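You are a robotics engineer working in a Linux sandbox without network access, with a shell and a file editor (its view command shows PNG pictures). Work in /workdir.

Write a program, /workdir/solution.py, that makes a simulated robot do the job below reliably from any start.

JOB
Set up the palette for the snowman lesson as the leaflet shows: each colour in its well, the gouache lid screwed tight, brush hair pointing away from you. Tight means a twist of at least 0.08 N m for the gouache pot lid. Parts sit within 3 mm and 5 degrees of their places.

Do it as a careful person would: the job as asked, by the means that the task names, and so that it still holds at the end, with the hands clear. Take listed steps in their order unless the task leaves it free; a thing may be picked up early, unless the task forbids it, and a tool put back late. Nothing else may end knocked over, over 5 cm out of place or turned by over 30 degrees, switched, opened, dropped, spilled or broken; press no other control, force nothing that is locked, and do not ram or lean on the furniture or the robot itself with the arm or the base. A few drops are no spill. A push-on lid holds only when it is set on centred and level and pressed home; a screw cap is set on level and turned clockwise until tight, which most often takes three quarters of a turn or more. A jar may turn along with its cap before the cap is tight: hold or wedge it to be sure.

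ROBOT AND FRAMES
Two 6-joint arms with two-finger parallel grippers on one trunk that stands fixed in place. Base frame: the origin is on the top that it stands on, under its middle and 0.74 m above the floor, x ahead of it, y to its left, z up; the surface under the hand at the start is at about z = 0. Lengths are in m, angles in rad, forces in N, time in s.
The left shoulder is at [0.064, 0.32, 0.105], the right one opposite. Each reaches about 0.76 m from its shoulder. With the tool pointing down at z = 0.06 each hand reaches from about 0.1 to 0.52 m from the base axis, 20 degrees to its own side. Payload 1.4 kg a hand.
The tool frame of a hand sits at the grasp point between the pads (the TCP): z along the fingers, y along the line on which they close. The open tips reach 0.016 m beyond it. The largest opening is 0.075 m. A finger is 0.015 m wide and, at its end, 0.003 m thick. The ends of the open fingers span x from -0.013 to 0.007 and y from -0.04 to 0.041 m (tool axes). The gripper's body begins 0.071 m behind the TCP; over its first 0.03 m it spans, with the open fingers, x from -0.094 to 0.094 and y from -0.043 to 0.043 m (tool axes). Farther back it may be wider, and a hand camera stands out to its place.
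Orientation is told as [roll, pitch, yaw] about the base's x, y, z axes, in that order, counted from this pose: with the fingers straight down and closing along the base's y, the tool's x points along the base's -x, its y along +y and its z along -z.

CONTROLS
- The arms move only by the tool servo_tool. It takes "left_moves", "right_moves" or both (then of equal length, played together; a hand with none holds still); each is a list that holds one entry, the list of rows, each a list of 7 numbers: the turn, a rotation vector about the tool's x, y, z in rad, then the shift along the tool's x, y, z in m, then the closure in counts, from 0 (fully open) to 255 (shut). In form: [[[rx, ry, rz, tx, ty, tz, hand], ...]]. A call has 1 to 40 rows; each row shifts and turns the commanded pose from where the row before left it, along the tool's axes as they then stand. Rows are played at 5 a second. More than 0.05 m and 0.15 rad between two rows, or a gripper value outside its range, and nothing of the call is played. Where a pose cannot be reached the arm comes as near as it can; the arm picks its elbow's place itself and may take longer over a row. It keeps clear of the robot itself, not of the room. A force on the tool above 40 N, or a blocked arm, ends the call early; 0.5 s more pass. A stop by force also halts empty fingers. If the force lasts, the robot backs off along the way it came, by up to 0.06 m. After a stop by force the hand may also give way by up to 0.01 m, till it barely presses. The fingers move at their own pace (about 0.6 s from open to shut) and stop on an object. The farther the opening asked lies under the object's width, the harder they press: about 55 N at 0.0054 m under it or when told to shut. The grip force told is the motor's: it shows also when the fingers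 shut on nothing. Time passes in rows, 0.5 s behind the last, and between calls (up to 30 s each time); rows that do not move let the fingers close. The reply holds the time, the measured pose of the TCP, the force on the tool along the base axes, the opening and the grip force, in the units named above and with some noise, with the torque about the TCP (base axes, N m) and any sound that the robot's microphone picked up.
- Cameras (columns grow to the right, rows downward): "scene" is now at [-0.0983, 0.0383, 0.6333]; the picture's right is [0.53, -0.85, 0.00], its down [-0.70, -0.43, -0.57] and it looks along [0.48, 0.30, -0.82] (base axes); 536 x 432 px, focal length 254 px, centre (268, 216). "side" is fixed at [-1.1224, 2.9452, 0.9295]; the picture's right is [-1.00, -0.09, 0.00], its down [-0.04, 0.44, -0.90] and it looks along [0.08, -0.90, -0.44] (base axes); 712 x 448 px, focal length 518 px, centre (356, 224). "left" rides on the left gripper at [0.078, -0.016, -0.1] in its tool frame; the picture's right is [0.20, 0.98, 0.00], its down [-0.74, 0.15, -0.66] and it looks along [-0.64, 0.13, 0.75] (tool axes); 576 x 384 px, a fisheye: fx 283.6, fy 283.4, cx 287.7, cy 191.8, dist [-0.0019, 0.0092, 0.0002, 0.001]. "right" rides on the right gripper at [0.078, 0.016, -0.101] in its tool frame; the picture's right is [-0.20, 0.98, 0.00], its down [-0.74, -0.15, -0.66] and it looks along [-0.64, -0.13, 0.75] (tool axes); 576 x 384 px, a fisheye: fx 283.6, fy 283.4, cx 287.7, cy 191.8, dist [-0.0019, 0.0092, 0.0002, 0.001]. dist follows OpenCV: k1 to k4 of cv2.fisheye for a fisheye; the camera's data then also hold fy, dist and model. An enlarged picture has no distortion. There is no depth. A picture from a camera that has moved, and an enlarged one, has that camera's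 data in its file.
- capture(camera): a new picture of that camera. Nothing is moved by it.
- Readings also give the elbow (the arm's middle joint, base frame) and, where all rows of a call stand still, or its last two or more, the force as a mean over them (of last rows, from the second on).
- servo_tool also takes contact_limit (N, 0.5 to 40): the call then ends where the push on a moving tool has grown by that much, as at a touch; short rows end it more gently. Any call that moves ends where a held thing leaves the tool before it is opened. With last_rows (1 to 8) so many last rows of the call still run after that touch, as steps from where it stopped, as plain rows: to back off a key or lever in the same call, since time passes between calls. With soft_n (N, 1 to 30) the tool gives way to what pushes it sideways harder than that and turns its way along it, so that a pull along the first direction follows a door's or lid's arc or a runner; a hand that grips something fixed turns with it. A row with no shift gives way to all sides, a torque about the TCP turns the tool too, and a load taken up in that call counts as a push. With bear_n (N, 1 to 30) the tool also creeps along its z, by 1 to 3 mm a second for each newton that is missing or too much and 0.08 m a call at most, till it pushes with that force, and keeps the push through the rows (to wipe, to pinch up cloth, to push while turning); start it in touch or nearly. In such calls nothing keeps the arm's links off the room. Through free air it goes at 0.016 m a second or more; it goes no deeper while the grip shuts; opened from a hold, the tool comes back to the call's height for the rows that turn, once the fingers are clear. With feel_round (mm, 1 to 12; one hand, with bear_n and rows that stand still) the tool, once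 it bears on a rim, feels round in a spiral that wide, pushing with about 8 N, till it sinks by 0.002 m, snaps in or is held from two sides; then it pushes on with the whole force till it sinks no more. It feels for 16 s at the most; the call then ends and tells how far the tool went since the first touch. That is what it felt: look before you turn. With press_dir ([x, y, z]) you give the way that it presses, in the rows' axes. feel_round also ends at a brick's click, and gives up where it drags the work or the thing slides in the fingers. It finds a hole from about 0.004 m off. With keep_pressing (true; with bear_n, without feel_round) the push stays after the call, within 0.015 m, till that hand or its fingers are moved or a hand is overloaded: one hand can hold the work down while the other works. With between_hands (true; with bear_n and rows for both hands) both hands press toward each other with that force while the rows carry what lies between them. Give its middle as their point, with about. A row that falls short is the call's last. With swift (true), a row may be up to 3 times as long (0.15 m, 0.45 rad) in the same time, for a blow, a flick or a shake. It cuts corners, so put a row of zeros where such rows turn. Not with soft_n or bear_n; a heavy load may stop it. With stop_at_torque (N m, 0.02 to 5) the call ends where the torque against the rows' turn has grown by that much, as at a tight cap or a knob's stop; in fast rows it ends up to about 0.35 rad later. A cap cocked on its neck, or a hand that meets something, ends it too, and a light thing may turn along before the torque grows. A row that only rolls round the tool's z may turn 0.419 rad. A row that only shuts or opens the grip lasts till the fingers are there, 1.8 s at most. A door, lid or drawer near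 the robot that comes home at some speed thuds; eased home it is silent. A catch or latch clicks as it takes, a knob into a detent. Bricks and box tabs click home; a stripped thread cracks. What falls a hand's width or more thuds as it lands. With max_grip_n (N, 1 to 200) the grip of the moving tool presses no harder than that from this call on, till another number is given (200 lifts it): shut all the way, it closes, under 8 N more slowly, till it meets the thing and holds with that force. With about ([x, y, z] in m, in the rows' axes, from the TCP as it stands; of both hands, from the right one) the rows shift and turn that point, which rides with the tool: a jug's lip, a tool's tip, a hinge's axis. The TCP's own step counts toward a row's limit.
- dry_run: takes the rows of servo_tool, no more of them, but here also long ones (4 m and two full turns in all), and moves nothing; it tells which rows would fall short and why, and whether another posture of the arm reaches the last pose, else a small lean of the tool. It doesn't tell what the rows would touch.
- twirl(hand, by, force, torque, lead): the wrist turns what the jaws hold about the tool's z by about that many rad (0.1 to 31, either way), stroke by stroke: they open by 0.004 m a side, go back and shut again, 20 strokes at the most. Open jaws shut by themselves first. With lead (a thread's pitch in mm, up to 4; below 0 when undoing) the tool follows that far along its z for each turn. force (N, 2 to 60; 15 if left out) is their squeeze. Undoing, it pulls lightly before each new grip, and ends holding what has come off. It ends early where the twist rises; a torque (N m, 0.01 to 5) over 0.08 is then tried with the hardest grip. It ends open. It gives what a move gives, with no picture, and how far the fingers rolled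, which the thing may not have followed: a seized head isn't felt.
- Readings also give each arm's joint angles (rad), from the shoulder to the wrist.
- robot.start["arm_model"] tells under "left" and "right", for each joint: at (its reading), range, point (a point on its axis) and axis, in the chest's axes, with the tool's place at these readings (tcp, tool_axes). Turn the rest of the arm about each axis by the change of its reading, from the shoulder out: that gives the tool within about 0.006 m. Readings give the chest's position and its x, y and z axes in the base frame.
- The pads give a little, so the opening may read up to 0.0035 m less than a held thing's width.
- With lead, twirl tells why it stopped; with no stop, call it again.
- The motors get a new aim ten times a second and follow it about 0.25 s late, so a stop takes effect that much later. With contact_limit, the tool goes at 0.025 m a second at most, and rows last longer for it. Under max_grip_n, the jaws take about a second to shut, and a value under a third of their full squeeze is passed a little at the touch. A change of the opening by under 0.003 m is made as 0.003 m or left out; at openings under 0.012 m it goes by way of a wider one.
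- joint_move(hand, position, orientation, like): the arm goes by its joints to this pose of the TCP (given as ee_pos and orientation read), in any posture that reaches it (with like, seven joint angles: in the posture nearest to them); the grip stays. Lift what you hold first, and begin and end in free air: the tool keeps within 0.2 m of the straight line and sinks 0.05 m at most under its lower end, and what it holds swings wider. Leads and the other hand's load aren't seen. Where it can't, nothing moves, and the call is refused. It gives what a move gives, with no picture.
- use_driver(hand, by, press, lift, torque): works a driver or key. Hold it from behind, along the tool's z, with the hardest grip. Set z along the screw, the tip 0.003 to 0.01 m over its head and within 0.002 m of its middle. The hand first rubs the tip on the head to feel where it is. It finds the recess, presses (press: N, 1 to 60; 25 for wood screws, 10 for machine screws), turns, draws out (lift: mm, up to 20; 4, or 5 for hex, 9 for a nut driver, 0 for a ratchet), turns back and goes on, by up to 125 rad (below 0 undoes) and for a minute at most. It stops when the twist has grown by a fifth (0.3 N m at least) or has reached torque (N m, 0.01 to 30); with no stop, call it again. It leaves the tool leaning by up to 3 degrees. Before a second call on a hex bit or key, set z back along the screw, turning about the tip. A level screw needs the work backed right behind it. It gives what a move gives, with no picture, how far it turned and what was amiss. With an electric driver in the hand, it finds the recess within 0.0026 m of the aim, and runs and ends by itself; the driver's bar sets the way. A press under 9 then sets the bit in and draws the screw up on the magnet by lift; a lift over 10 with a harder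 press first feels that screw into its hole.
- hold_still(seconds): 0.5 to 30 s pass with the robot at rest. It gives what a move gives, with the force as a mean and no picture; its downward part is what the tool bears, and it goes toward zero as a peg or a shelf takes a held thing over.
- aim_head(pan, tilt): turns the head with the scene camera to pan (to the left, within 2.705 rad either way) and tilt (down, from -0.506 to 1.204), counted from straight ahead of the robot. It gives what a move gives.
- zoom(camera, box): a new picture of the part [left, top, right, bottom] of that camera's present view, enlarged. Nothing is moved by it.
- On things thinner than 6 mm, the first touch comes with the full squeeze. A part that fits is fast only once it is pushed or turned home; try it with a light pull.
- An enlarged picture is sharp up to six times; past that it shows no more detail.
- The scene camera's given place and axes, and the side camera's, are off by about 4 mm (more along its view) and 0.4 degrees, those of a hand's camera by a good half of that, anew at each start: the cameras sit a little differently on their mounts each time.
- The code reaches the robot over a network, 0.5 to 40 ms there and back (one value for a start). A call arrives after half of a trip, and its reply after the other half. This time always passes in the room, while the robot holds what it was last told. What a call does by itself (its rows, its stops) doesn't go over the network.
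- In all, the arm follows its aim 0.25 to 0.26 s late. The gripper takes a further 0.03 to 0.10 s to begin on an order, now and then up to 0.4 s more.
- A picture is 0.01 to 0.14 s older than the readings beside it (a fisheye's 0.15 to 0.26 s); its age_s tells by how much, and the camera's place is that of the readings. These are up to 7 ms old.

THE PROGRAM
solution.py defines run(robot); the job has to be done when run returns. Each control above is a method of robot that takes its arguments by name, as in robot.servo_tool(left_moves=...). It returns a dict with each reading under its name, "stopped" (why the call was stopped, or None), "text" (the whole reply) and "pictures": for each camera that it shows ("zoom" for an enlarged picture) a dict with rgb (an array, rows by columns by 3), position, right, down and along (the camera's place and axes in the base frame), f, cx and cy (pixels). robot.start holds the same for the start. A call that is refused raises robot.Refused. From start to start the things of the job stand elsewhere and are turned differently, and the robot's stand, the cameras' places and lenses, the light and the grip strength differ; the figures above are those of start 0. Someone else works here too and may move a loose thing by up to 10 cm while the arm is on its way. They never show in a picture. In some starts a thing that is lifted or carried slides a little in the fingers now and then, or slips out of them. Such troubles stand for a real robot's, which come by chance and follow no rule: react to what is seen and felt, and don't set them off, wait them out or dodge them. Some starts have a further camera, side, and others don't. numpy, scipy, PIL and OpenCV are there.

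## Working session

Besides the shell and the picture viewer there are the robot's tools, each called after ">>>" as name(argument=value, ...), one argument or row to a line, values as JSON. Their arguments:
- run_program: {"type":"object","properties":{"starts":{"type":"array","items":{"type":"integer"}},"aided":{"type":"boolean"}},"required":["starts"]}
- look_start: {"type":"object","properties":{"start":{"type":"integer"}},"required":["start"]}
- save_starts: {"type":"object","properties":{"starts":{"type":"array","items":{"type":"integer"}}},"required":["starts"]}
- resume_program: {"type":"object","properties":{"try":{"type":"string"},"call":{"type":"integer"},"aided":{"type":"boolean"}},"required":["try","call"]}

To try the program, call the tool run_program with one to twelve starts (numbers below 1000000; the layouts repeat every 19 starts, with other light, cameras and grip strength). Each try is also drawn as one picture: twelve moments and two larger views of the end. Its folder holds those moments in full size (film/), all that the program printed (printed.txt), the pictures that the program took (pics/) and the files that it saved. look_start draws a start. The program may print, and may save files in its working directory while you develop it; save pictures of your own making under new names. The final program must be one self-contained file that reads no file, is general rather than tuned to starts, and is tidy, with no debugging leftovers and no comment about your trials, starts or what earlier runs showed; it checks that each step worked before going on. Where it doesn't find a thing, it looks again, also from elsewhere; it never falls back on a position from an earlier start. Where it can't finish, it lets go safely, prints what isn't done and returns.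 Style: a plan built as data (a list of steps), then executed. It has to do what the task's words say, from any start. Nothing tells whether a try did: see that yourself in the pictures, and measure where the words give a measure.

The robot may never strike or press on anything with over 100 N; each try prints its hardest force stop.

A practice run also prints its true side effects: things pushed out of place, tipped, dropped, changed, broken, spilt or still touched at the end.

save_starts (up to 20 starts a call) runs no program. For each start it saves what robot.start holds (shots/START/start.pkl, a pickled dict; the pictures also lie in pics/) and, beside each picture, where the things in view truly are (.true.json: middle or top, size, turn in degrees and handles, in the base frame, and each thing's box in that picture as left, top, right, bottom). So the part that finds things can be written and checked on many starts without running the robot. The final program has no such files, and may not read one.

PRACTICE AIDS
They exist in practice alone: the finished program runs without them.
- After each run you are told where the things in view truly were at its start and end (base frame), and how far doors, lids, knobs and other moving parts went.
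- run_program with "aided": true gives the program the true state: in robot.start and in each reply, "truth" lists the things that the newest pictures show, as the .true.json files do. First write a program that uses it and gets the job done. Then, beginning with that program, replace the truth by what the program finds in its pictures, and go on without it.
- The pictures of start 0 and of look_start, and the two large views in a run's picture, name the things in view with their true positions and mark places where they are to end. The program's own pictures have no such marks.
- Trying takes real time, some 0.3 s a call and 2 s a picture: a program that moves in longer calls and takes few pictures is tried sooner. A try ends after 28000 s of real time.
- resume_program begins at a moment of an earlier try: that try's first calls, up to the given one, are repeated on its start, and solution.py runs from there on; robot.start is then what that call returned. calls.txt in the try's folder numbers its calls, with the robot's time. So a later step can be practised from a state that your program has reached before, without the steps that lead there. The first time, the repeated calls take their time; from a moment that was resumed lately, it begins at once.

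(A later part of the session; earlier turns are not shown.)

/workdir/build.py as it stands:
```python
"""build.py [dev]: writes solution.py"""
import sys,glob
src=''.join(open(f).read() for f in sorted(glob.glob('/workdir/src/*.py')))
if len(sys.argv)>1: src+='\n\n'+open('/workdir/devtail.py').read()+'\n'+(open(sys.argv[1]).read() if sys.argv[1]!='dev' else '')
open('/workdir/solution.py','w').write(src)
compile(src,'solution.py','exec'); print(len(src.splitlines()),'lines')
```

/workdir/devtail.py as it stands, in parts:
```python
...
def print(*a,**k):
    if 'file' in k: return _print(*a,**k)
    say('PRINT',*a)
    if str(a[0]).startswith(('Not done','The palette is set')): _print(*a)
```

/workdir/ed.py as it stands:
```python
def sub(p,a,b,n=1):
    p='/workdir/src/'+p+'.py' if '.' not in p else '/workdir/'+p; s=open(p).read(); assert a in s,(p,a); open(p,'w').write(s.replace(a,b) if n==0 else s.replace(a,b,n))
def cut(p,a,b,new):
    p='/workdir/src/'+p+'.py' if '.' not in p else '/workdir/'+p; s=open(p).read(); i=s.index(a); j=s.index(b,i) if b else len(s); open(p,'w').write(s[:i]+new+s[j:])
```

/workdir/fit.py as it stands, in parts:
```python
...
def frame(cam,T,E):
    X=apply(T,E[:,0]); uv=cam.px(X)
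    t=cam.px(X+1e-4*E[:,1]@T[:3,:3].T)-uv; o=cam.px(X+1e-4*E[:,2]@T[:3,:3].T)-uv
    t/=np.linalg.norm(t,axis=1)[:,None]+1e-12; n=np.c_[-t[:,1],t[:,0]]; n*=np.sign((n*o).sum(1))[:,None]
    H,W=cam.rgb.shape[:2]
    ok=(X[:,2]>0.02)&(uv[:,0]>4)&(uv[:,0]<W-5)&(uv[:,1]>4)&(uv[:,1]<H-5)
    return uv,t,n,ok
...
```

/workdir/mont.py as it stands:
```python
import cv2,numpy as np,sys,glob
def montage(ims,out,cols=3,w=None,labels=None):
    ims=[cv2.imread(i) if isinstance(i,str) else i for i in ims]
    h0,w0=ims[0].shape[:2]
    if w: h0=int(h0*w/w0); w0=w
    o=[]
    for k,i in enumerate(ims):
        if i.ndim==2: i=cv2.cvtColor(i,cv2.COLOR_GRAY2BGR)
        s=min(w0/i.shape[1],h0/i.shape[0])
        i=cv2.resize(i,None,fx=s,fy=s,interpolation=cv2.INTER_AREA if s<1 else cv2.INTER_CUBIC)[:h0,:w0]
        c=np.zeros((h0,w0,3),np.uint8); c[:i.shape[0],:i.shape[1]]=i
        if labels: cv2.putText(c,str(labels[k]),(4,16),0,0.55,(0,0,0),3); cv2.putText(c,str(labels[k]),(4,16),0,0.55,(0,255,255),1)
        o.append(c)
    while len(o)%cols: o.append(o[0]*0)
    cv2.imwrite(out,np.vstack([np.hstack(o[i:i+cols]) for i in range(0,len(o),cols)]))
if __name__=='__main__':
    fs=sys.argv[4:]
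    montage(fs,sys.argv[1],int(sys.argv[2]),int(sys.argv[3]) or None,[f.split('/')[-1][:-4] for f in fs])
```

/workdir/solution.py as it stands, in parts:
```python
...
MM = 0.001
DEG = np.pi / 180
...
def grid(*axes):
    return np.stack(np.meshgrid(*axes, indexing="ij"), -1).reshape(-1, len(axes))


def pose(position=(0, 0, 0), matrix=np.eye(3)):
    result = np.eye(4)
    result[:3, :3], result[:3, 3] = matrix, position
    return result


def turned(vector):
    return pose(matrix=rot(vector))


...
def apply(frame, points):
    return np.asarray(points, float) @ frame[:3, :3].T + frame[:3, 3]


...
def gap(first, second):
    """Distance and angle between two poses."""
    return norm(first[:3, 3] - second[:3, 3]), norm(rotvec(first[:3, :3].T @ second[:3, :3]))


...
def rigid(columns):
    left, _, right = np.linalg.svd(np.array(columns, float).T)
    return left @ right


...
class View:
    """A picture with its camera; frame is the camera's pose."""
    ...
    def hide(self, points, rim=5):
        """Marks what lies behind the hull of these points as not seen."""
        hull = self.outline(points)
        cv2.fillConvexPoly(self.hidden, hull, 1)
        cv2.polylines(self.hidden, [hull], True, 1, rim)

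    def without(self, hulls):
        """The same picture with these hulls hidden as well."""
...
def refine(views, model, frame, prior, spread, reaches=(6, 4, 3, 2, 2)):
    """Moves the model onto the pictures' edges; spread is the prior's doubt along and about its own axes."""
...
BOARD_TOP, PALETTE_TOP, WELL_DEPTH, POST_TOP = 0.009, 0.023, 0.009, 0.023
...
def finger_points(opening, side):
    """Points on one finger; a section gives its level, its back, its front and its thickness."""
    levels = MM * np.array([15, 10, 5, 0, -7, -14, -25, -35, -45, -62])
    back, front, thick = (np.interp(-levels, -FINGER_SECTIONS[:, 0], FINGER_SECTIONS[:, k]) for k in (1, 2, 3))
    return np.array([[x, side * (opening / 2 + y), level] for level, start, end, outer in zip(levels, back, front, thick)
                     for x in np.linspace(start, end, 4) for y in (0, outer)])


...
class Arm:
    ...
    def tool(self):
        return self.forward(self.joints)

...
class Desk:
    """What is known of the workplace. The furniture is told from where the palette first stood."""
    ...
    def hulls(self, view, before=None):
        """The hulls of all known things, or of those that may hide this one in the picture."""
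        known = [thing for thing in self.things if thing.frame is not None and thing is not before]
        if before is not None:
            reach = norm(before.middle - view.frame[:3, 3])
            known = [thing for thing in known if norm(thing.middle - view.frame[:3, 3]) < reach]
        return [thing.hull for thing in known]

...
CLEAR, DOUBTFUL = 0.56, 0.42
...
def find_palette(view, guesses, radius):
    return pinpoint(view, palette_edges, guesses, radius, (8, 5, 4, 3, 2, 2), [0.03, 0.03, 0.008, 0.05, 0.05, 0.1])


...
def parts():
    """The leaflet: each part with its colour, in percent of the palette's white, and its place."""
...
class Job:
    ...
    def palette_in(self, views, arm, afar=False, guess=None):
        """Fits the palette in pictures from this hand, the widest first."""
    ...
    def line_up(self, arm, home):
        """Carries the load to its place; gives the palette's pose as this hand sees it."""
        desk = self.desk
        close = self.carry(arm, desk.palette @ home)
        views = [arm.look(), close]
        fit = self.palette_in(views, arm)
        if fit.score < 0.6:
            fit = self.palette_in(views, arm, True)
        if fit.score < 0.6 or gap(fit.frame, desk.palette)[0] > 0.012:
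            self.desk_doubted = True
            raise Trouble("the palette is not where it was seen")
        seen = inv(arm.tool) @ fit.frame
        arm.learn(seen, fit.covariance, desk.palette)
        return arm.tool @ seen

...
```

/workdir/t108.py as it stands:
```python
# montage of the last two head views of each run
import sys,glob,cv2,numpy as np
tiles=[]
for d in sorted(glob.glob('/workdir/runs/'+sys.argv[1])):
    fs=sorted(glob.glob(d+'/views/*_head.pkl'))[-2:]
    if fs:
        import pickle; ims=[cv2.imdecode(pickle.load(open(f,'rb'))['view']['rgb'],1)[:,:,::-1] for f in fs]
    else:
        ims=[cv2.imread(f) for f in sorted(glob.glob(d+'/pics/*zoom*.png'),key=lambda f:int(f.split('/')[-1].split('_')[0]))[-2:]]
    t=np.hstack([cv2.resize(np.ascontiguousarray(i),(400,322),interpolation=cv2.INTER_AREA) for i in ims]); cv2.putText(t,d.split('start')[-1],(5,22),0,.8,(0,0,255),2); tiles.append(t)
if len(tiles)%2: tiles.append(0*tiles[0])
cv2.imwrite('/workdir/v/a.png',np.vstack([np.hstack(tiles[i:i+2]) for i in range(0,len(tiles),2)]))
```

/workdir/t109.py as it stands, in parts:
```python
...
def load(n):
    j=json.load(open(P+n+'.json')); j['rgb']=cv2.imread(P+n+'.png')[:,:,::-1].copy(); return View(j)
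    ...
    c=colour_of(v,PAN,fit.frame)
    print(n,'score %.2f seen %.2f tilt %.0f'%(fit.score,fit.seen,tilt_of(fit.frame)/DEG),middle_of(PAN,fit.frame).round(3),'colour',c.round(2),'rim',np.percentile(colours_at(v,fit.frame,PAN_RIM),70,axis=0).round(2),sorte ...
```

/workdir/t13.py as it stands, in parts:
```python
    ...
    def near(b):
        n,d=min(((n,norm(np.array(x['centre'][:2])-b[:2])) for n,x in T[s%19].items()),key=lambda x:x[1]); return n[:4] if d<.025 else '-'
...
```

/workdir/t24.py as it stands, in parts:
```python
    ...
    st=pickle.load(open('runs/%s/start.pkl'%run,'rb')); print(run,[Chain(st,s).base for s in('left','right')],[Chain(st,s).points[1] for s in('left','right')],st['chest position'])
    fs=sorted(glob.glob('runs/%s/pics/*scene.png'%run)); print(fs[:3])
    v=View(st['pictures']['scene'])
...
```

```bash
cd /workdir && python t108.py '033*' && cp v/a.png v/ends033.png && python - <<'E'
import glob,json
for run in ('033_start168','033_start164'):
    P='/workdir/runs/%s/'%run
    fs=sorted(glob.glob(P+'pics/*.png'),key=lambda f:int(f.split('/')[-1].split('_')[0]))
    calls=[l.split() for l in open(P+'calls.txt') if l.split()[3] in('zoom','capture')]
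    out=[]
    for f,c in zip(fs[len(fs)-len(calls):],calls):
        j=json.load(open(f[:-3]+'json')); out.append((f.split('/')[-1][:-4],c[0],j['position'][2]>0.5))
    for i in range(6,len(out)):
        if out[i][2] and not out[i-1][2]: print(run,[o[0]+'='+o[1] for o in out[i-4:i+1]])
E
```

```text
033_start168 ['270_zoom=235', '274_zoom=238', '281_zoom=245', '282_left=246', '287_zoom=250']
033_start168 ['298_zoom=261', '300_zoom=262', '303_zoom=265', '304_left=266', '307_zoom=269']
033_start168 ['545_zoom=497', '546_right=498', '549_zoom=501', '556_zoom=507', '559_zoom=510']
033_start164 ['024_right=20', '026_right=22', '029_right=24', '031_zoom=26', '045_zoom=36']
033_start164 ['500_zoom=454', '502_zoom=456', '510_zoom=463', '511_right=464', '514_zoom=467']
033_start164 ['576_zoom=527', '579_zoom=529', '589_zoom=539', '591_zoom=541', '601_zoom=551']
033_start164 ['688_zoom=636', '689_right=637', '692_zoom=640', '698_zoom=646', '703_zoom=650']
033_start164 ['725_zoom=672', '726_right=673', '729_zoom=676', '735_zoom=682', '739_zoom=685']
```

View /workdir/v/ends033.png

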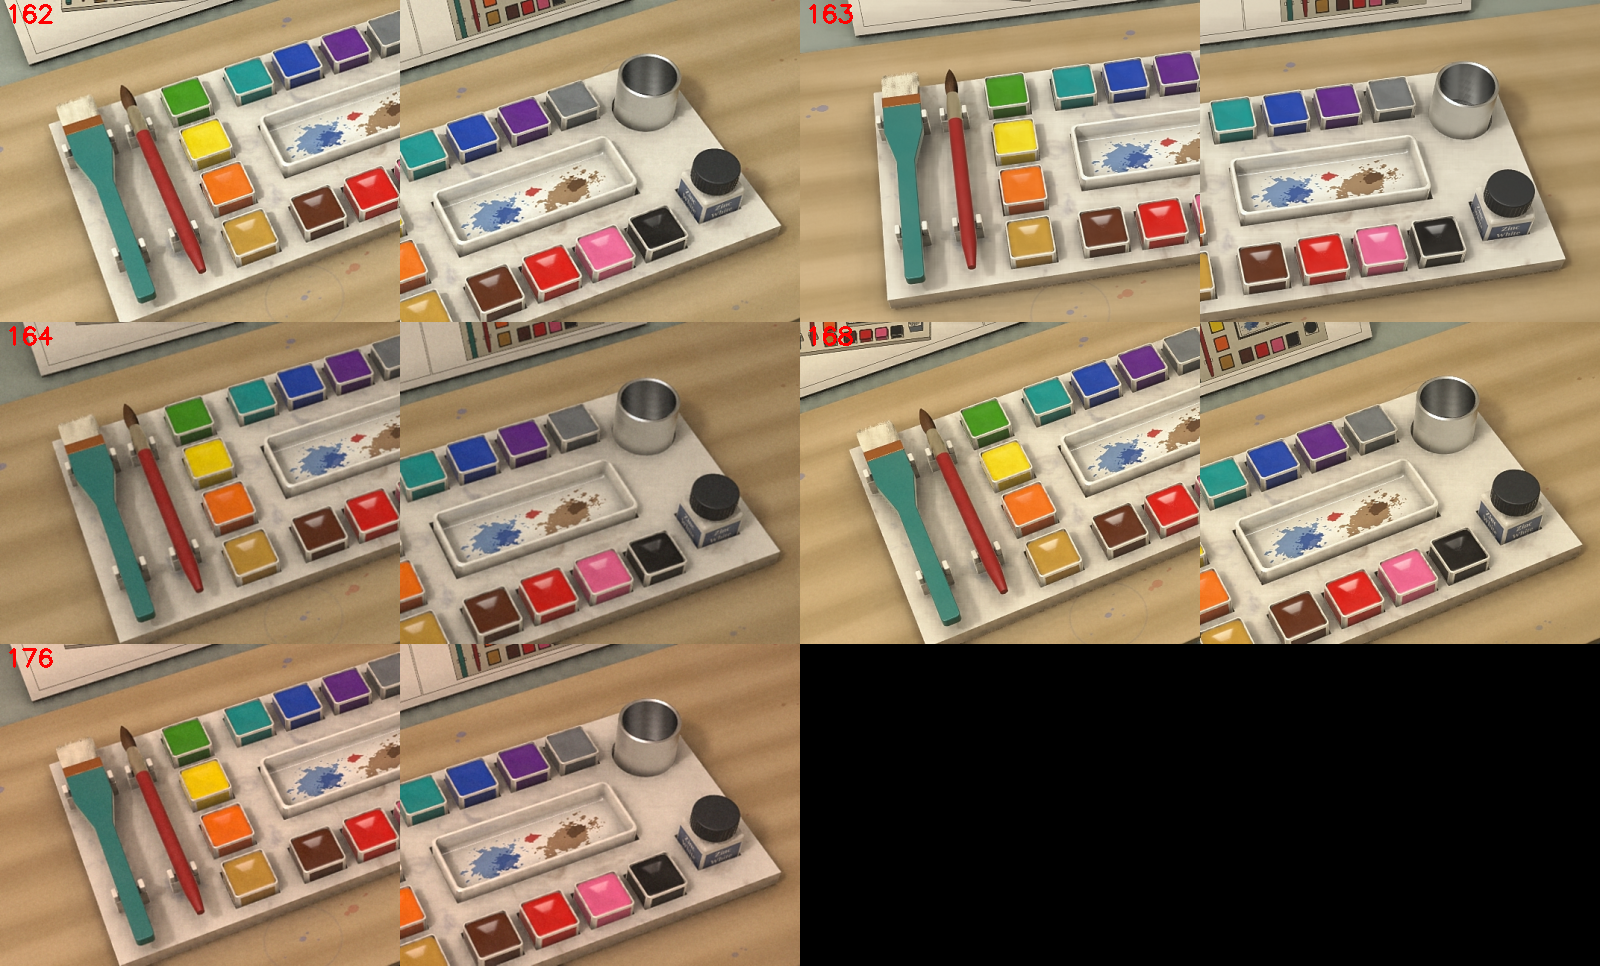

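```bash
cd /workdir && export OMP_NUM_THREADS=1 && A=runs/033_start168/pics; B=runs/033_start164/pics; python mont.py v/a.png 3 480 $A/282_left.png $A/281_zoom.png $A/304_left.png $A/303_zoom.png $B/511_right.png $B/510_zoom.png; grep -h -A1 "^\[.*\] palette" runs/031*/trace.txt | grep -oE "palette [0-9.]+ seen [0-9.]+" | awk '{print $2}' | sort -n | awk '{a[NR]=$1} END{print NR, a[1],a[3],a[10],a[30],a[int(NR/2)]}'; grep -l "palette is not where" runs/0[23]*/printed.txt runs/0[23]*/trace.txt; grep -n "def refine" -A48 src/b_vision.py
```

```text
386 0.53 0.62 0.74 0.79 0.90
runs/032_start157/printed.txt
runs/033_start164/printed.txt
runs/033_start168/printed.txt
runs/025_start88/trace.txt
189:def refine(views, model, frame, prior, spread, reaches=(6, 4, 3, 2, 2)):
190-    """Moves the model onto the pictures' edges; spread is the prior's doubt along and about its own axes."""
191-    stiffness = 1 / np.asarray(spread) ** 2
192-    for reach in reaches:
193-        targets, seen = [], 0.0
194-        for view in views:
195-            edges, pixels, normals = imaged(view, model, frame)
196-            shown = view.shows(pixels)
197-            edges, pixels, normals = edges[shown], pixels[shown], normals[shown]
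198-            if len(edges) > 5:
199-                seen = max(seen, shown.mean())
200-                offsets, contrast = find_edges(view, edges, pixels, normals, reach)
201-                targets.append((view, edges[:, 0], pixels + offsets[:, None] * normals, normals, contrast))
202-        if not targets:
203-            return Fit(frame, 0.0, 0.0, np.diag(1 / stiffness))
204-        trust = np.minimum(np.concatenate([target[4] for target in targets]) / 0.06, 1)
205-
206-        def misses(trial):
207-            return np.concatenate([((view.project(apply(trial, points)) - aims) * normals).sum(1)
208-                                   for view, points, aims, normals, _ in targets])
209-
210-        miss = misses(frame)
211-        slopes = np.stack([(misses(frame @ twist(1e-5 * axis)) - miss) / 1e-5 for axis in np.eye(6)], 1)
212-        change, away = np.zeros(6), untwist(inv(prior) @ frame)
213-        for width in (0.6 * reach, 0.4 * reach, 0.3 * reach):
214-            weights = trust / (1 + ((miss + slopes @ change) / width) ** 2) ** 2 / (2 * width) ** 2
215-            information = slopes.T @ (slopes * weights[:, None]) + np.diag(stiffness)
216-            change = -np.linalg.solve(information, slopes.T @ (weights * miss) + stiffness * away)
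217-        frame = frame @ twist(change)
218-    agreement = trust * np.exp(-0.5 * (misses(frame) / 0.8) ** 2)
219-    return Fit(frame, agreement.mean(), seen, inv(information))
220-
221-
222-def scan(view, model, frames, radius, peaks=1):
223-    """Slides the model, in each of these poses, over the picture; gives scores and poses, the best first."""
224-    scale = view.scale(frames[0][:3, 3])
225-    reach = int(np.clip(round(1.2 * MM * scale), 2, 5))
226-    span = min(int(radius * scale / reach) + 1, (BORDER - 30) // reach)
227-    windows = sliding_window_view(view.edge_maps(reach), (2 * span * reach + 1,) * 2, (1, 2))[..., ::reach, ::reach]
228-    matches = []
229-    for frame in frames:
230-        edges, pixels, normals = imaged(view, model, frame)
231-        some = slice(None, None, 1 + len(edges) // 100)
232-        bins = np.round(np.arctan2(normals[some, 1], normals[some, 0]) * 8 / np.pi).astype(int) % 16
233-        bins = np.where(edges[some, 2].any(1), bins, 16 + bins % 8)
234-        corners = np.round(pixels[some]).astype(int) + BORDER - span * reach
235-        inside = ((corners >= 0) & (corners < windows.shape[2:0:-1])).all(1)
236-        if inside.sum() < 10:
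237-            continue
```

View /workdir/v/a.png

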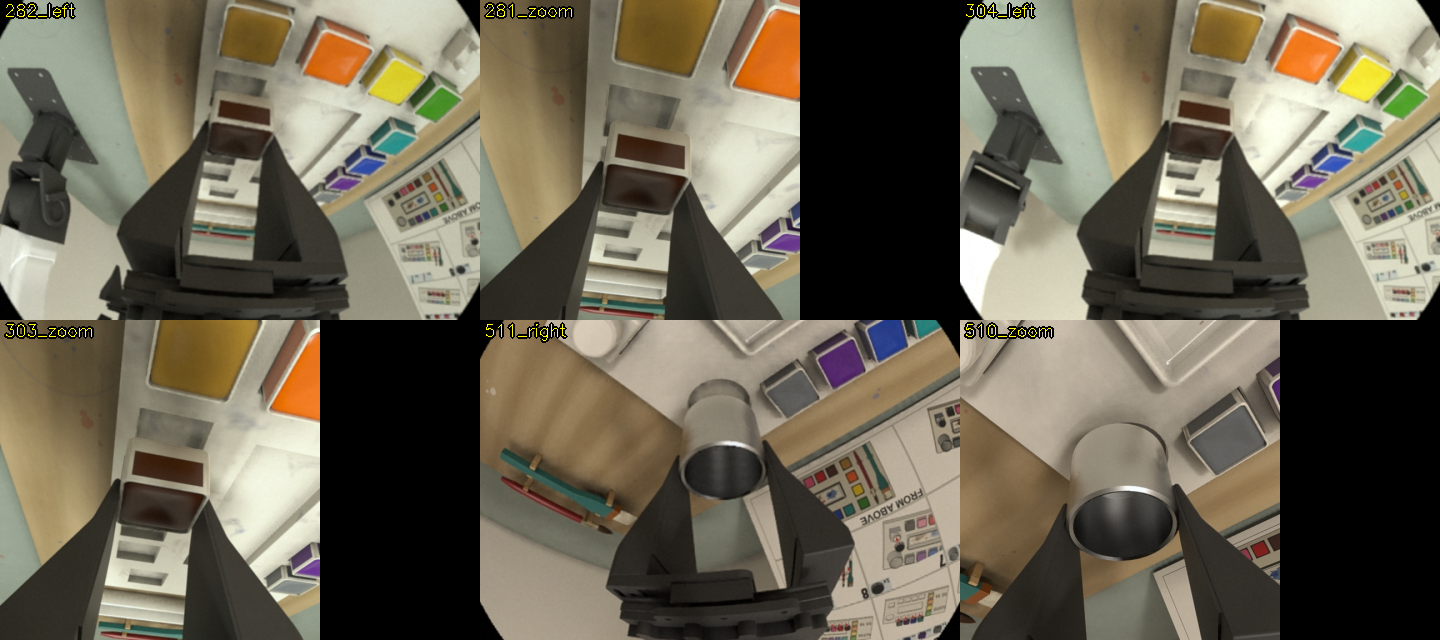

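```bash
cd /workdir && export OMP_NUM_THREADS=1 && cat > t113.py <<'E'
import json,cv2,numpy as np
from solution import *
def load(p):
    j=json.load(open(p+'.json')); j['rgb']=cv2.imread(p+'.png')[:,:,::-1].copy(); return View(j)
def mount(side):
    s=1 if side=='left' else -1
    return pose((0.078,-0.016*s,-0.1),rigid([(0.2*s,0.98,0),(-0.74,0.15*s,-0.66),(-0.64,0.13*s,0.75)]))
for run,wide,zoom,n,w in(('033_start168','282_left','281_zoom',8,.033),('033_start168','304_left','303_zoom',8,.033),('033_start164','511_right','510_zoom',14,.049),('032_start157','877_left','876_zoom',7,.033)):
    P='runs/%s/pics/'%run
    views=[load(P+wide),load(P+zoom)]; tool=views[0].frame@inv(mount(wide.split('_')[1]))
    things=parts(); pal=pose((0.35,-0.215,PALETTE_TOP)); desk=Desk(pal,things,[])
    for v in views:
        for s in(1,-1): v.hide(apply(tool,finger_points(w,s)))
        v.hide(apply(tool,grid((-0.094,0.012),(-0.06,0.06),(-0.062,-0.08))))
        v.hide(apply(tool,grid((-.02,.02),(-w/2,w/2),(0,0.028 if n<10 else .05))))
    best=None
    for rx,ry,rz in grid((-3,0,3),(-3,0,3),(0,)):
        g=tool@turned(DEG*np.array([rx,ry,rz]))@inv(tool)@pal
        f=find_palette(views[0],[g@turned(y*Z) for y in np.arange(-6,7,2)*DEG],0.03)
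        for _ in range(2):
            for t in things[:n]: t.frame=f.frame@t.home
            vs=[v.without(desk.hulls(v)) for v in views]
            f=refine(vs,palette_edges,f.frame,f.frame,np.repeat([3*MM,DEG],3),(5,3,2,2))
        if best is None or f.score>best.score: best=f
    print(run,wide,'score %.2f seen %.2f'%best[1:3],'sd mm',(np.sqrt(np.diag(best.covariance))[:3]*1e3).round(2),(best.frame[:3,3]-pal[:3,3]).round(3),flush=True)
E
time python t113.py; grep -h -B1 -A3 -E "\] palette 0\.(5|6[0-4])" runs/031*/trace.txt runs/028*/trace.txt runs/025*/trace.txt | grep -E "palette|CONF|learn" | cut -c1-150 | head -30
```

```text
033_start168 282_left score 0.49 seen 0.19 sd mm [0.1  0.72 0.32] [-0.006 -0.004  0.01 ]
033_start168 304_left score 0.47 seen 0.19 sd mm [0.1  0.68 0.27] [-0.004 -0.005  0.008]
033_start164 511_right score 0.50 seen 0.06 sd mm [0.93 0.4  1.26] [0.007 0.01  0.01 ]
032_start157 877_left score 0.52 seen 0.21 sd mm [0.11 0.47 0.23] [ 0.001 -0.016  0.012]
[411 693s 1913] palette 0.64 seen 0.07 (0.8 -0.3 0.6 | -0.0 -0.0 -0.4)
[411 693s 1913] CONFIRMED lid 0.84 (0.5 -0.5 -1.9 | -0.6 0.5 0.0) 
[86 156s 395] palette 0.55 seen 0.19 (-0.7 -0.2 0.7 | 0.5 0.1 0.2)
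[86 156s 395] CONFIRMED lemon pan 0.76 (0.5 1.0 0.4 | 0.0 0.1 0.0) 
[407 696s 1837] palette 0.62 seen 0.08 (0.8 0.0 -0.3 | -0.2 -0.3 0.0)
[407 696s 1837] CONFIRMED dipper 0.81 (-0.5 0.0 0.3 | -0.1 -0.1 0.0) 
[452 801s 2120] palette 0.53 seen 0.07 (0.8 -0.3 -0.4 | -0.2 -0.1 0.2)
[452 801s 2120] CONFIRMED dipper 0.83 (-0.9 0.2 0.6 | -0.2 -0.3 -0.0) 
[569 933s 1580] palette 0.58 seen 0.07 (0.2 1.5 -0.0 | 0.5 -0.1 -0.1)
[569 933s 1580] palette 0.73 seen 0.08 (2.2 4.2 -5.2 | 1.9 -1.4 0.9)
[569 933s 1580] learn left [ 0.9  0.8  0.2  2.   2.4 -1.2 -0.  -1.3  6.5 -1.1  0.9] res (2.2 3.9 -5.0 | 1.9 -1.4 0.9)
[578 944s 1596] palette 0.62 seen 0.07 (0.8 -1.5 -0.2 | -0.2 -0.1 -0.2)
[578 944s 1597] NOT CONFIRMED leaf green pan 0.74 (-1.6 6.5 2.2 | -1.3 1.2 0.4) 
[590 957s 1621] palette 0.59 seen 0.07 (0.4 0.9 0.3 | 0.3 -0.0 -0.1)
[590 957s 1621] palette 0.72 seen 0.09 (2.5 3.6 -4.9 | 1.8 -1.2 0.9)
[590 957s 1621] learn left [ 1.   0.8  0.3  2.   2.4 -1.2 -0.1 -1.4  6.5 -1.3  0.9] res (2.4 3.3 -4.7 | 1.8 -1.2 0.9)
[599 967s 1638] palette 0.54 seen 0.07 (-0.2 0.2 0.7 | 0.2 -0.1 -0.1)
[599 967s 1639] NOT CONFIRMED leaf green pan 0.61 (-4.7 -1.1 14.4 | -6.5 -16.5 -4.0) 
[604 973s 1648] palette 0.52 seen 0.07 (-0.4 0.5 -0.5 | 0.3 0.2 -0.3)
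[604 973s 1649] NOT CONFIRMED leaf green pan 0.73 (-4.2 -0.8 13.4 | -6.6 -17.0 -1.8) 
[628 1017s 1717] palette 0.50 seen 0.13 (0.3 -0.0 0.2 | 0.2 0.4 -0.1)
[628 1017s 1718] NOT CONFIRMED leaf green pan 0.60 (2.0 0.8 10.0 | -0.1 0.6 1.4) 
[640 1037s 1744] palette 0.50 seen 0.13 (1.3 0.3 -0.4 | 0.2 0.4 -0.1)
[640 1037s 1745] NOT CONFIRMED leaf green pan 0.67 (0.6 4.0 2.2 | -0.6 -1.8 0.7) 
[643 1042s 1752] palette 0.57 seen 0.09 (-0.3 -0.5 0.1 | 0.0 0.0 -0.2)
[643 1042s 1753] NOT CONFIRMED leaf green pan 0.69 (-1.0 4.0 1.3 | -2.4 1.4 0.6) 
[661 1061s 1783] palette 0.56 seen 0.10 (0.5 0.8 -0.2 | 0.2 -0.2 0.0)
[661 1061s 1783] NOT CONFIRMED leaf green pan 0.74 (-1.5 1.8 2.0 | -2.3 1.4 -0.7) 
[723 1167s 1924] palette 0.61 seen 0.09 (0.4 0.3 -0.6 | 0.1 -0.0 -0.1)
[723 1167s 1924] learn left [ 1.   0.9  0.3  2.   2.4 -1.2 -0.1 -1.4  6.6 -1.4  0.9] res (0.3 0.2 -0.6 | 0.1 -0.0 -0.1)
real	0m6.579s
user	0m6.261s
sys	0m0.179s
```

```bash
cd /workdir && export OMP_NUM_THREADS=1 && cat > e43.py <<'E'
from ed import *
sub('i_job','''        """Carries the load to its place; gives the palette's pose as this hand sees it."""
''','''        """Carries the load to its place; gives the palette's pose as this hand sees it.

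        On a second go, faint edges will do if they show the palette where the head's camera does."""
''')
sub('i_job','''        fit = self.palette_in(views, arm)
        if fit.score < 0.6:
            fit = self.palette_in(views, arm, True)
        if fit.score < 0.6 or gap(fit.frame, desk.palette)[0] > 0.012:
            self.desk_doubted = True
''','''        near = self.palette_in(views, arm)
        fit = near if near.score > 0.6 else self.palette_in(views, arm, True)
        if fit.score < 0.6 and arm.mishaps and near.score > DOUBTFUL and gap(near.frame, desk.palette)[0] < 4 * MM:
            return near.frame
        if fit.score < 0.6 or gap(fit.frame, desk.palette)[0] > 0.012:
            self.desk_doubted = True
''')
E
python e43.py && python build.py && grep -n "def line_up" -A20 solution.py && grep -n "def learn" -A22 solution.py && grep -n mishaps solution.py && cp -r src v/src_run034
```

```text
2313 lines
2040:    def line_up(self, arm, home):
2041-        """Carries the load to its place; gives the palette's pose as this hand sees it.
2042-
2043-        On a second go, faint edges will do if they show the palette where the head's camera does."""
2044-        desk = self.desk
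2045-        close = self.carry(arm, desk.palette @ home)
2046-        views = [arm.look(), close]
2047-        near = self.palette_in(views, arm)
2048-        fit = near if near.score > 0.6 else self.palette_in(views, arm, True)
2049-        if fit.score < 0.6 and arm.mishaps and near.score > DOUBTFUL and gap(near.frame, desk.palette)[0] < 4 * MM:
2050-            return near.frame
2051-        if fit.score < 0.6 or gap(fit.frame, desk.palette)[0] > 0.012:
2052-            self.desk_doubted = True
2053-            raise Trouble("the palette is not where it was seen")
2054-        seen = inv(arm.tool) @ fit.frame
2055-        arm.learn(seen, fit.covariance, desk.palette)
2056-        return arm.tool @ seen
2057-
2058-    def take_aim(self, arm, palette, home, height):
2059-        """Holds the load at this height over its place till it is seen to be steady; gives the palette's pose."""
2060-        desk, thing = self.desk, arm.load
699:    def learn(self, seen, covariance, palette):
700-        """Fits the errors to all poses in which the hand has seen the palette."""
701-        lever = np.zeros((6, 6))
702-        lever[:3, :3] = lever[3:, 3:] = seen[:3, :3]
703-        lever[:3, 3:] = np.cross(seen[:3, 3], seen[:3, :3].T).T
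704-        doubt = lever @ covariance @ lever.T + np.diag(np.repeat([1 * MM, 0.3 * DEG], 3) ** 2)
705-        self.sightings.append((self.joints, palette @ inv(seen), np.linalg.cholesky(inv(doubt)).T))
706-
707-        def misses(errors):
708-            footing = self.footing_for(errors)
709-            return np.concatenate([errors / ARM_DOUBT]
710-                                  + [weight @ untwist(inv(footing @ self.chain.forward(joints + errors[:6])) @ tool)
711-                                     for joints, tool, weight in self.sightings])
712-
713-        self.errors = least_squares(misses, self.errors, x_scale=ARM_DOUBT, loss="soft_l1", f_scale=2, max_nfev=8).x
714-        self.footing = self.footing_for(self.errors)
715-
716-    def rows(self, path):
717-        aims = [self.aim] + [self.chain.forward(joints) for joints in path]
718-        steps = [untwist(inv(first) @ second) for first, second in zip(aims, aims[1:])]
719-        return [[*map(float, step[3:]), *map(float, step[:3]), self.closure] for step in steps]
720-
721-    def play(self, rows, **options):
653:        self.mishaps = 0
1958:        arm.load, arm.hold, arm.mishaps = thing, pose(miss) @ inv(transfer.grip), 0
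2049:        if fit.score < 0.6 and arm.mishaps and near.score > DOUBTFUL and gap(near.frame, desk.palette)[0] < 4 * MM:
2252:            arm.mishaps += 1
2253:            if arm.load is not None and arm.mishaps > 2:
```

>>> run_program(
  starts=[165,166,167,170,187],
)

```text
start 165: the program ran to its end; ended at 953 s after 531 calls; force stops 0; side effects: none; picture: runs/034_start165/film.png
truly, at the start (base frame, m): ochre paint pan middle [0.419, 0.003, 0.02], turned -90.0 degrees; orange paint pan middle [0.363, -0.063, 0.02], turned -92.0 degrees; lemon paint pan middle [0.486, 0.071, 0.02], turned -87.0 degrees; leaf green paint pan middle [0.309, 0.004, 0.02], turned -124.0 degrees; turquoise paint pan middle [0.504, 0.123, 0.02], turned -98.0 degrees; cobalt paint pan middle [0.126, -0.152, 0.011], turned -131.0 degrees; violet paint pan middle [0.225, 0.03, 0.02], turned -160.0 degrees; grey paint pan middle [0.498, -0.001, 0.02], turned 85.0 degrees; sienna paint pan middle [0.301, 0.082, 0.02], turned 70.0 degrees; red paint pan middle [0.437, -0.086, 0.02], turned -2.0 degrees; rose paint pan middle [0.042, -0.174, 0.011], turned -63.0 degrees; black paint pan middle [0.41, 0.087, 0.02], turned 3.0 degrees; mixing dish middle [0.3, -0.585, 0.02], turned 0.0 degrees; steel dipper middle [0.44, -0.618, 0.032], turned 85.0 degrees; square gouache pot middle [0.215, -0.098, 0.032], turned -74.0 degrees; teal wash brush middle [0.349, -0.675, 0.029], turned 0.0 degrees
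truly, at the end (base frame, m): ochre paint pan middle [0.278, -0.23, 0.025], turned -90.0 degrees; orange paint pan middle [0.326, -0.229, 0.025], turned -90.0 degrees; lemon paint pan middle [0.374, -0.23, 0.025], turned -90.0 degrees; leaf green paint pan middle [0.422, -0.23, 0.025], turned 0.0 degrees; turquoise paint pan middle [0.422, -0.284, 0.025], turned 180.0 degrees; cobalt paint pan middle [0.422, -0.329, 0.025], turned -179.0 degrees; violet paint pan middle [0.422, -0.373, 0.025], turned -180.0 degrees; grey paint pan middle [0.422, -0.418, 0.025], turned 90.0 degrees; sienna paint pan middle [0.278, -0.285, 0.025], turned 0.0 degrees; red paint pan middle [0.278, -0.329, 0.025], turned 0.0 degrees; rose paint pan middle [0.278, -0.374, 0.025], turned -90.0 degrees; black paint pan middle [0.278, -0.418, 0.025], turned -180.0 degrees; mixing dish middle [0.35, -0.35, 0.025], turned -90.0 degrees; steel dipper middle [0.4, -0.471, 0.037], turned 85.0 degrees; square gouache pot middle [0.295, -0.472, 0.037], turned -179.0 degrees; teal wash brush middle [0.349, -0.144, 0.043], turned 0.0 degrees
put the dipper in its place: the dipper does not sit in its place
The palette is set up.

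start 166: the program ran to its end; ended at 1027 s after 571 calls; force stops 0; side effects: none; picture: runs/034_start166/film.png
truly, at the start (base frame, m): ochre paint pan middle [0.436, 0.252, 0.02], turned 5.0 degrees; orange paint pan middle [0.194, -0.118, 0.02], turned -27.0 degrees; lemon paint pan middle [0.504, 0.339, 0.019], turned 144.0 degrees; leaf green paint pan middle [0.358, 0.191, 0.02], turned 120.0 degrees; turquoise paint pan middle [0.486, 0.135, 0.02], turned -95.0 degrees; cobalt paint pan middle [0.199, -0.002, 0.02], turned 11.0 degrees; violet paint pan middle [0.205, 0.075, 0.02], turned 131.0 degrees; grey paint pan middle [0.418, 0.331, 0.02], turned 68.0 degrees; sienna paint pan middle [0.281, 0.189, 0.02], turned -120.0 degrees; red paint pan middle [0.419, 0.135, 0.02], turned -94.0 degrees; rose paint pan middle [0.107, 0.082, 0.011], turned 142.0 degrees; black paint pan middle [0.516, 0.257, 0.02], turned -76.0 degrees; mixing dish middle [0.3, -0.385, 0.02], turned 0.0 degrees; steel dipper middle [0.512, -0.383, 0.032], turned 80.0 degrees; square gouache pot middle [0.044, 0.175, 0.023], turned -106.0 degrees; teal wash brush middle [0.349, -0.475, 0.029], turned 0.0 degrees
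truly, at the end (base frame, m): ochre paint pan middle [0.278, -0.03, 0.025], turned 0.0 degrees; orange paint pan middle [0.326, -0.03, 0.025], turned -90.0 degrees; lemon paint pan middle [0.374, -0.03, 0.025], turned -90.0 degrees; leaf green paint pan middle [0.422, -0.029, 0.025], turned 90.0 degrees; turquoise paint pan middle [0.422, -0.085, 0.025], turned -90.0 degrees; cobalt paint pan middle [0.422, -0.129, 0.025], turned 90.0 degrees; violet paint pan middle [0.422, -0.173, 0.025], turned 90.0 degrees; grey paint pan middle [0.422, -0.216, 0.025], turned -180.0 degrees; sienna paint pan middle [0.278, -0.085, 0.025], turned 180.0 degrees; red paint pan middle [0.278, -0.129, 0.025], turned 180.0 degrees; rose paint pan middle [0.278, -0.173, 0.025], turned 90.0 degrees; black paint pan middle [0.278, -0.217, 0.025], turned -179.0 degrees; mixing dish middle [0.349, -0.15, 0.025], turned -90.0 degrees; steel dipper middle [0.4, -0.271, 0.037], turned 111.0 degrees; square gouache pot middle [0.295, -0.272, 0.037], turned -178.0 degrees; teal wash brush middle [0.349, 0.056, 0.043], turned 0.0 degrees
put the leaf green pan in its place: the leaf green pan is not where it was seen
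The palette is set up.

start 167: the program ran to its end; ended at 855 s after 502 calls; force stops 0; side effects: none; picture: runs/034_start167/film.png
truly, at the start (base frame, m): ochre paint pan middle [0.413, 0.222, 0.02], turned -15.0 degrees; orange paint pan middle [0.147, 0.052, 0.011], turned -42.0 degrees; lemon paint pan middle [0.486, 0.312, 0.02], turned -30.0 degrees; leaf green paint pan middle [0.162, 0.297, 0.016], turned 144.0 degrees; turquoise paint pan middle [0.53, 0.196, 0.017], turned 59.0 degrees; cobalt paint pan middle [0.137, 0.163, 0.011], turned -94.0 degrees; violet paint pan middle [0.232, 0.227, 0.02], turned 64.0 degrees; grey paint pan middle [0.486, 0.253, 0.02], turned -91.0 degrees; sienna paint pan middle [0.352, 0.321, 0.02], turned -85.0 degrees; red paint pan middle [0.419, 0.321, 0.02], turned 168.0 degrees; rose paint pan middle [0.168, 0.238, 0.016], turned 0.0 degrees; black paint pan middle [0.457, 0.377, 0.02], turned -148.0 degrees; mixing dish middle [0.3, -0.335, 0.02], turned 0.0 degrees; steel dipper middle [0.493, -0.332, 0.032], turned -145.0 degrees; square gouache pot middle [0.085, 0.081, 0.023], turned 115.0 degrees; teal wash brush middle [0.349, -0.425, 0.029], turned 0.0 degrees
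truly, at the end (base frame, m): ochre paint pan middle [0.278, 0.02, 0.025], turned -90.0 degrees; orange paint pan middle [0.327, 0.02, 0.025], turned 90.0 degrees; lemon paint pan middle [0.374, 0.02, 0.025], turned -90.0 degrees; leaf green paint pan middle [0.422, 0.02, 0.025], turned 180.0 degrees; turquoise paint pan middle [0.422, -0.035, 0.025], turned -90.0 degrees; cobalt paint pan middle [0.422, -0.079, 0.025], turned 179.0 degrees; violet paint pan middle [0.422, -0.123, 0.025], turned 90.0 degrees; grey paint pan middle [0.422, -0.167, 0.025], turned 89.0 degrees; sienna paint pan middle [0.278, -0.035, 0.025], turned -90.0 degrees; red paint pan middle [0.279, -0.079, 0.025], turned 90.0 degrees; rose paint pan middle [0.279, -0.123, 0.025], turned 90.0 degrees; black paint pan middle [0.279, -0.167, 0.025], turned 180.0 degrees; mixing dish middle [0.35, -0.1, 0.025], turned -90.0 degrees; steel dipper middle [0.4, -0.221, 0.037], turned -116.0 degrees; square gouache pot middle [0.295, -0.222, 0.037], turned -88.0 degrees; teal wash brush middle [0.35, 0.105, 0.043], turned 0.0 degrees
The palette is set up.

start 170: the program ran to its end; ended at 889 s after 523 calls; force stops 0; side effects: none; picture: runs/034_start170/film.png
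truly, at the start (base frame, m): ochre paint pan middle [0.422, 0.165, 0.02], turned 144.0 degrees; orange paint pan middle [0.217, -0.085, 0.02], turned 9.0 degrees; lemon paint pan middle [0.5, 0.013, 0.02], turned 64.0 degrees; leaf green paint pan middle [0.091, -0.039, 0.011], turned -96.0 degrees; turquoise paint pan middle [0.371, 0.234, 0.02], turned 79.0 degrees; cobalt paint pan middle [0.224, 0.114, 0.02], turned -138.0 degrees; violet paint pan middle [0.215, -0.011, 0.02], turned 178.0 degrees; grey paint pan middle [0.425, 0.232, 0.02], turned -23.0 degrees; sienna paint pan middle [0.396, 0.044, 0.02], turned -141.0 degrees; red paint pan middle [0.523, 0.245, 0.017], turned 11.0 degrees; rose paint pan middle [0.151, -0.071, 0.011], turned -140.0 degrees; black paint pan middle [0.513, 0.178, 0.02], turned 7.0 degrees; mixing dish middle [0.3, -0.485, 0.02], turned 0.0 degrees; steel dipper middle [0.434, -0.457, 0.032], turned -81.0 degrees; square gouache pot middle [0.285, 0.027, 0.032], turned 59.0 degrees; teal wash brush middle [0.349, -0.575, 0.029], turned 0.0 degrees
truly, at the end (base frame, m): ochre paint pan middle [0.278, -0.13, 0.025], turned -91.0 degrees; orange paint pan middle [0.326, -0.13, 0.025], turned 0.0 degrees; lemon paint pan middle [0.374, -0.13, 0.025], turned 0.0 degrees; leaf green paint pan middle [0.422, -0.13, 0.025], turned -90.0 degrees; turquoise paint pan middle [0.422, -0.186, 0.025], turned -90.0 degrees; cobalt paint pan middle [0.422, -0.229, 0.025], turned -180.0 degrees; violet paint pan middle [0.422, -0.273, 0.025], turned -90.0 degrees; grey paint pan middle [0.422, -0.317, 0.025], turned 1.0 degrees; sienna paint pan middle [0.278, -0.185, 0.025], turned -180.0 degrees; red paint pan middle [0.278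, -0.229, 0.025], turned 180.0 degrees; rose paint pan middle [0.278, -0.273, 0.025], turned 180.0 degrees; black paint pan middle [0.278, -0.317, 0.025], turned -90.0 degrees; mixing dish middle [0.349, -0.251, 0.025], turned -90.0 degrees; steel dipper middle [0.4, -0.372, 0.037], turned -81.0 degrees; square gouache pot middle [0.295, -0.372, 0.037], turned 0.0 degrees; teal wash brush middle [0.35, -0.044, 0.043], turned 0.0 degrees
The palette is set up.

start 187: the program ran to its end; ended at 857 s after 507 calls; force stops 0; side effects: none; picture: runs/034_start187/film.png
truly, at the start (base frame, m): ochre paint pan middle [0.419, 0.103, 0.02], turned -90.0 degrees; orange paint pan middle [0.111, -0.033, 0.011], turned 44.0 degrees; lemon paint pan middle [0.327, 0.25, 0.016], turned -171.0 degrees; leaf green paint pan middle [0.291, 0.113, 0.02], turned 32.0 degrees; turquoise paint pan middle [0.527, 0.16, 0.018], turned 66.0 degrees; cobalt paint pan middle [0.221, 0.036, 0.02], turned 162.0 degrees; violet paint pan middle [0.167, -0.186, 0.017], turned 40.0 degrees; grey paint pan middle [0.527, 0.221, 0.018], turned -113.0 degrees; sienna paint pan middle [0.223, 0.183, 0.02], turned -72.0 degrees; red paint pan middle [0.419, 0.035, 0.02], turned -94.0 degrees; rose paint pan middle [0.174, -0.047, 0.018], turned 56.0 degrees; black paint pan middle [0.439, 0.229, 0.02], turned -58.0 degrees; mixing dish middle [0.3, -0.485, 0.02], turned 0.0 degrees; steel dipper middle [0.511, -0.539, 0.032], turned -4.0 degrees; square gouache pot middle [0.289, 0.025, 0.032], turned 160.0 degrees; teal wash brush middle [0.349, -0.575, 0.029], turned 0.0 degrees
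truly, at the end (base frame, m): ochre paint pan middle [0.278, -0.13, 0.025], turned 180.0 degrees; orange paint pan middle [0.326, -0.13, 0.025], turned 90.0 degrees; lemon paint pan middle [0.374, -0.13, 0.025], turned 0.0 degrees; leaf green paint pan middle [0.422, -0.13, 0.025], turned 0.0 degrees; turquoise paint pan middle [0.423, -0.185, 0.025], turned -180.0 degrees; cobalt paint pan middle [0.422, -0.229, 0.025], turned -90.0 degrees; violet paint pan middle [0.422, -0.272, 0.025], turned 0.0 degrees; grey paint pan middle [0.422, -0.317, 0.025], turned -180.0 degrees; sienna paint pan middle [0.278, -0.185, 0.025], turned -90.0 degrees; red paint pan middle [0.278, -0.229, 0.025], turned -90.0 degrees; rose paint pan middle [0.278, -0.273, 0.025], turned -90.0 degrees; black paint pan middle [0.278, -0.317, 0.025], turned -179.0 degrees; mixing dish middle [0.349, -0.25, 0.025], turned -90.0 degrees; steel dipper middle [0.4, -0.372, 0.037], turned -4.0 degrees; square gouache pot middle [0.295, -0.372, 0.037], turned 92.0 degrees; teal wash brush middle [0.348, -0.044, 0.043], turned 0.0 degrees
put the round brush in its place: the round brush does not sit in its place
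The palette is set up.
```

```bash
cd /workdir && python t108.py '034*' && cp v/a.png v/ends034.png && cat > t114.py <<'E'
import glob,json,sys
for run in sys.argv[1:]:
    P='/workdir/runs/%s/'%run
    fs=sorted(glob.glob(P+'pics/*.png'),key=lambda f:int(f.split('/')[-1].split('_')[0]))
    calls=[l.split() for l in open(P+'calls.txt') if l.split()[3] in('zoom','capture')]
    out=[]
    for f,c in zip(fs[len(fs)-len(calls):],calls):
        j=json.load(open(f[:-3]+'json')); out.append((f.split('/')[-1][:-4],c[0],j['position'][2]>0.5))
    for i in range(6,len(out)):
        if out[i][2] and not out[i-1][2]: print(run,[o[0]+'='+o[1] for o in out[i-2:i+1]])
E
python t114.py 034_start166
```

```text
034_start166 ['057_left=49', '059_zoom=51', '065_zoom=55']
034_start166 ['426_zoom=387', '432_zoom=393', '443_zoom=403']
034_start166 ['604_zoom=558', '610_zoom=564', '613_zoom=567']
```

View /workdir/v/ends034.png

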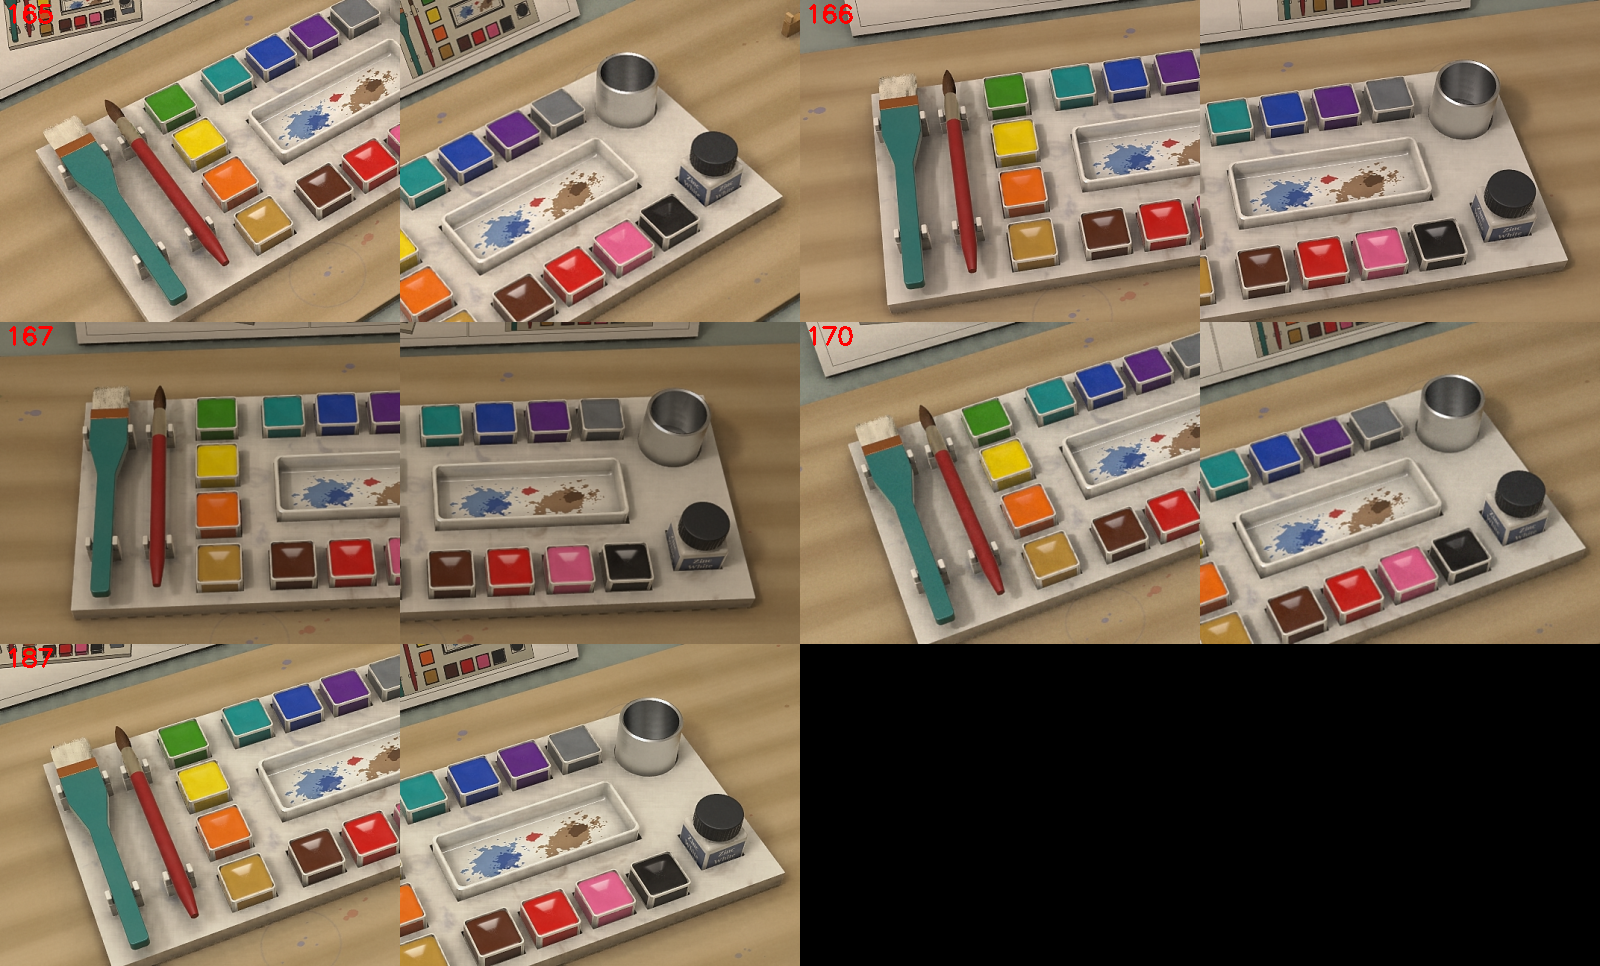

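```bash
cd /workdir && P=runs/034_start166/pics; ls $P | grep png | sort -n | sed -n 5,16p | tr '\n' ' '; python mont.py v/a.png 3 420 $P/$(ls $P | grep zoom.png | sort -n | sed -n 1p) $P/059_zoom.png $P/065_zoom.png
```

```text
002_scene.png 007_zoom.png 008_zoom.png 009_zoom.png 010_zoom.png 011_zoom.png 012_zoom.png 013_zoom.png 014_zoom.png 015_zoom.png 016_zoom.png 017_zoom.png 
```

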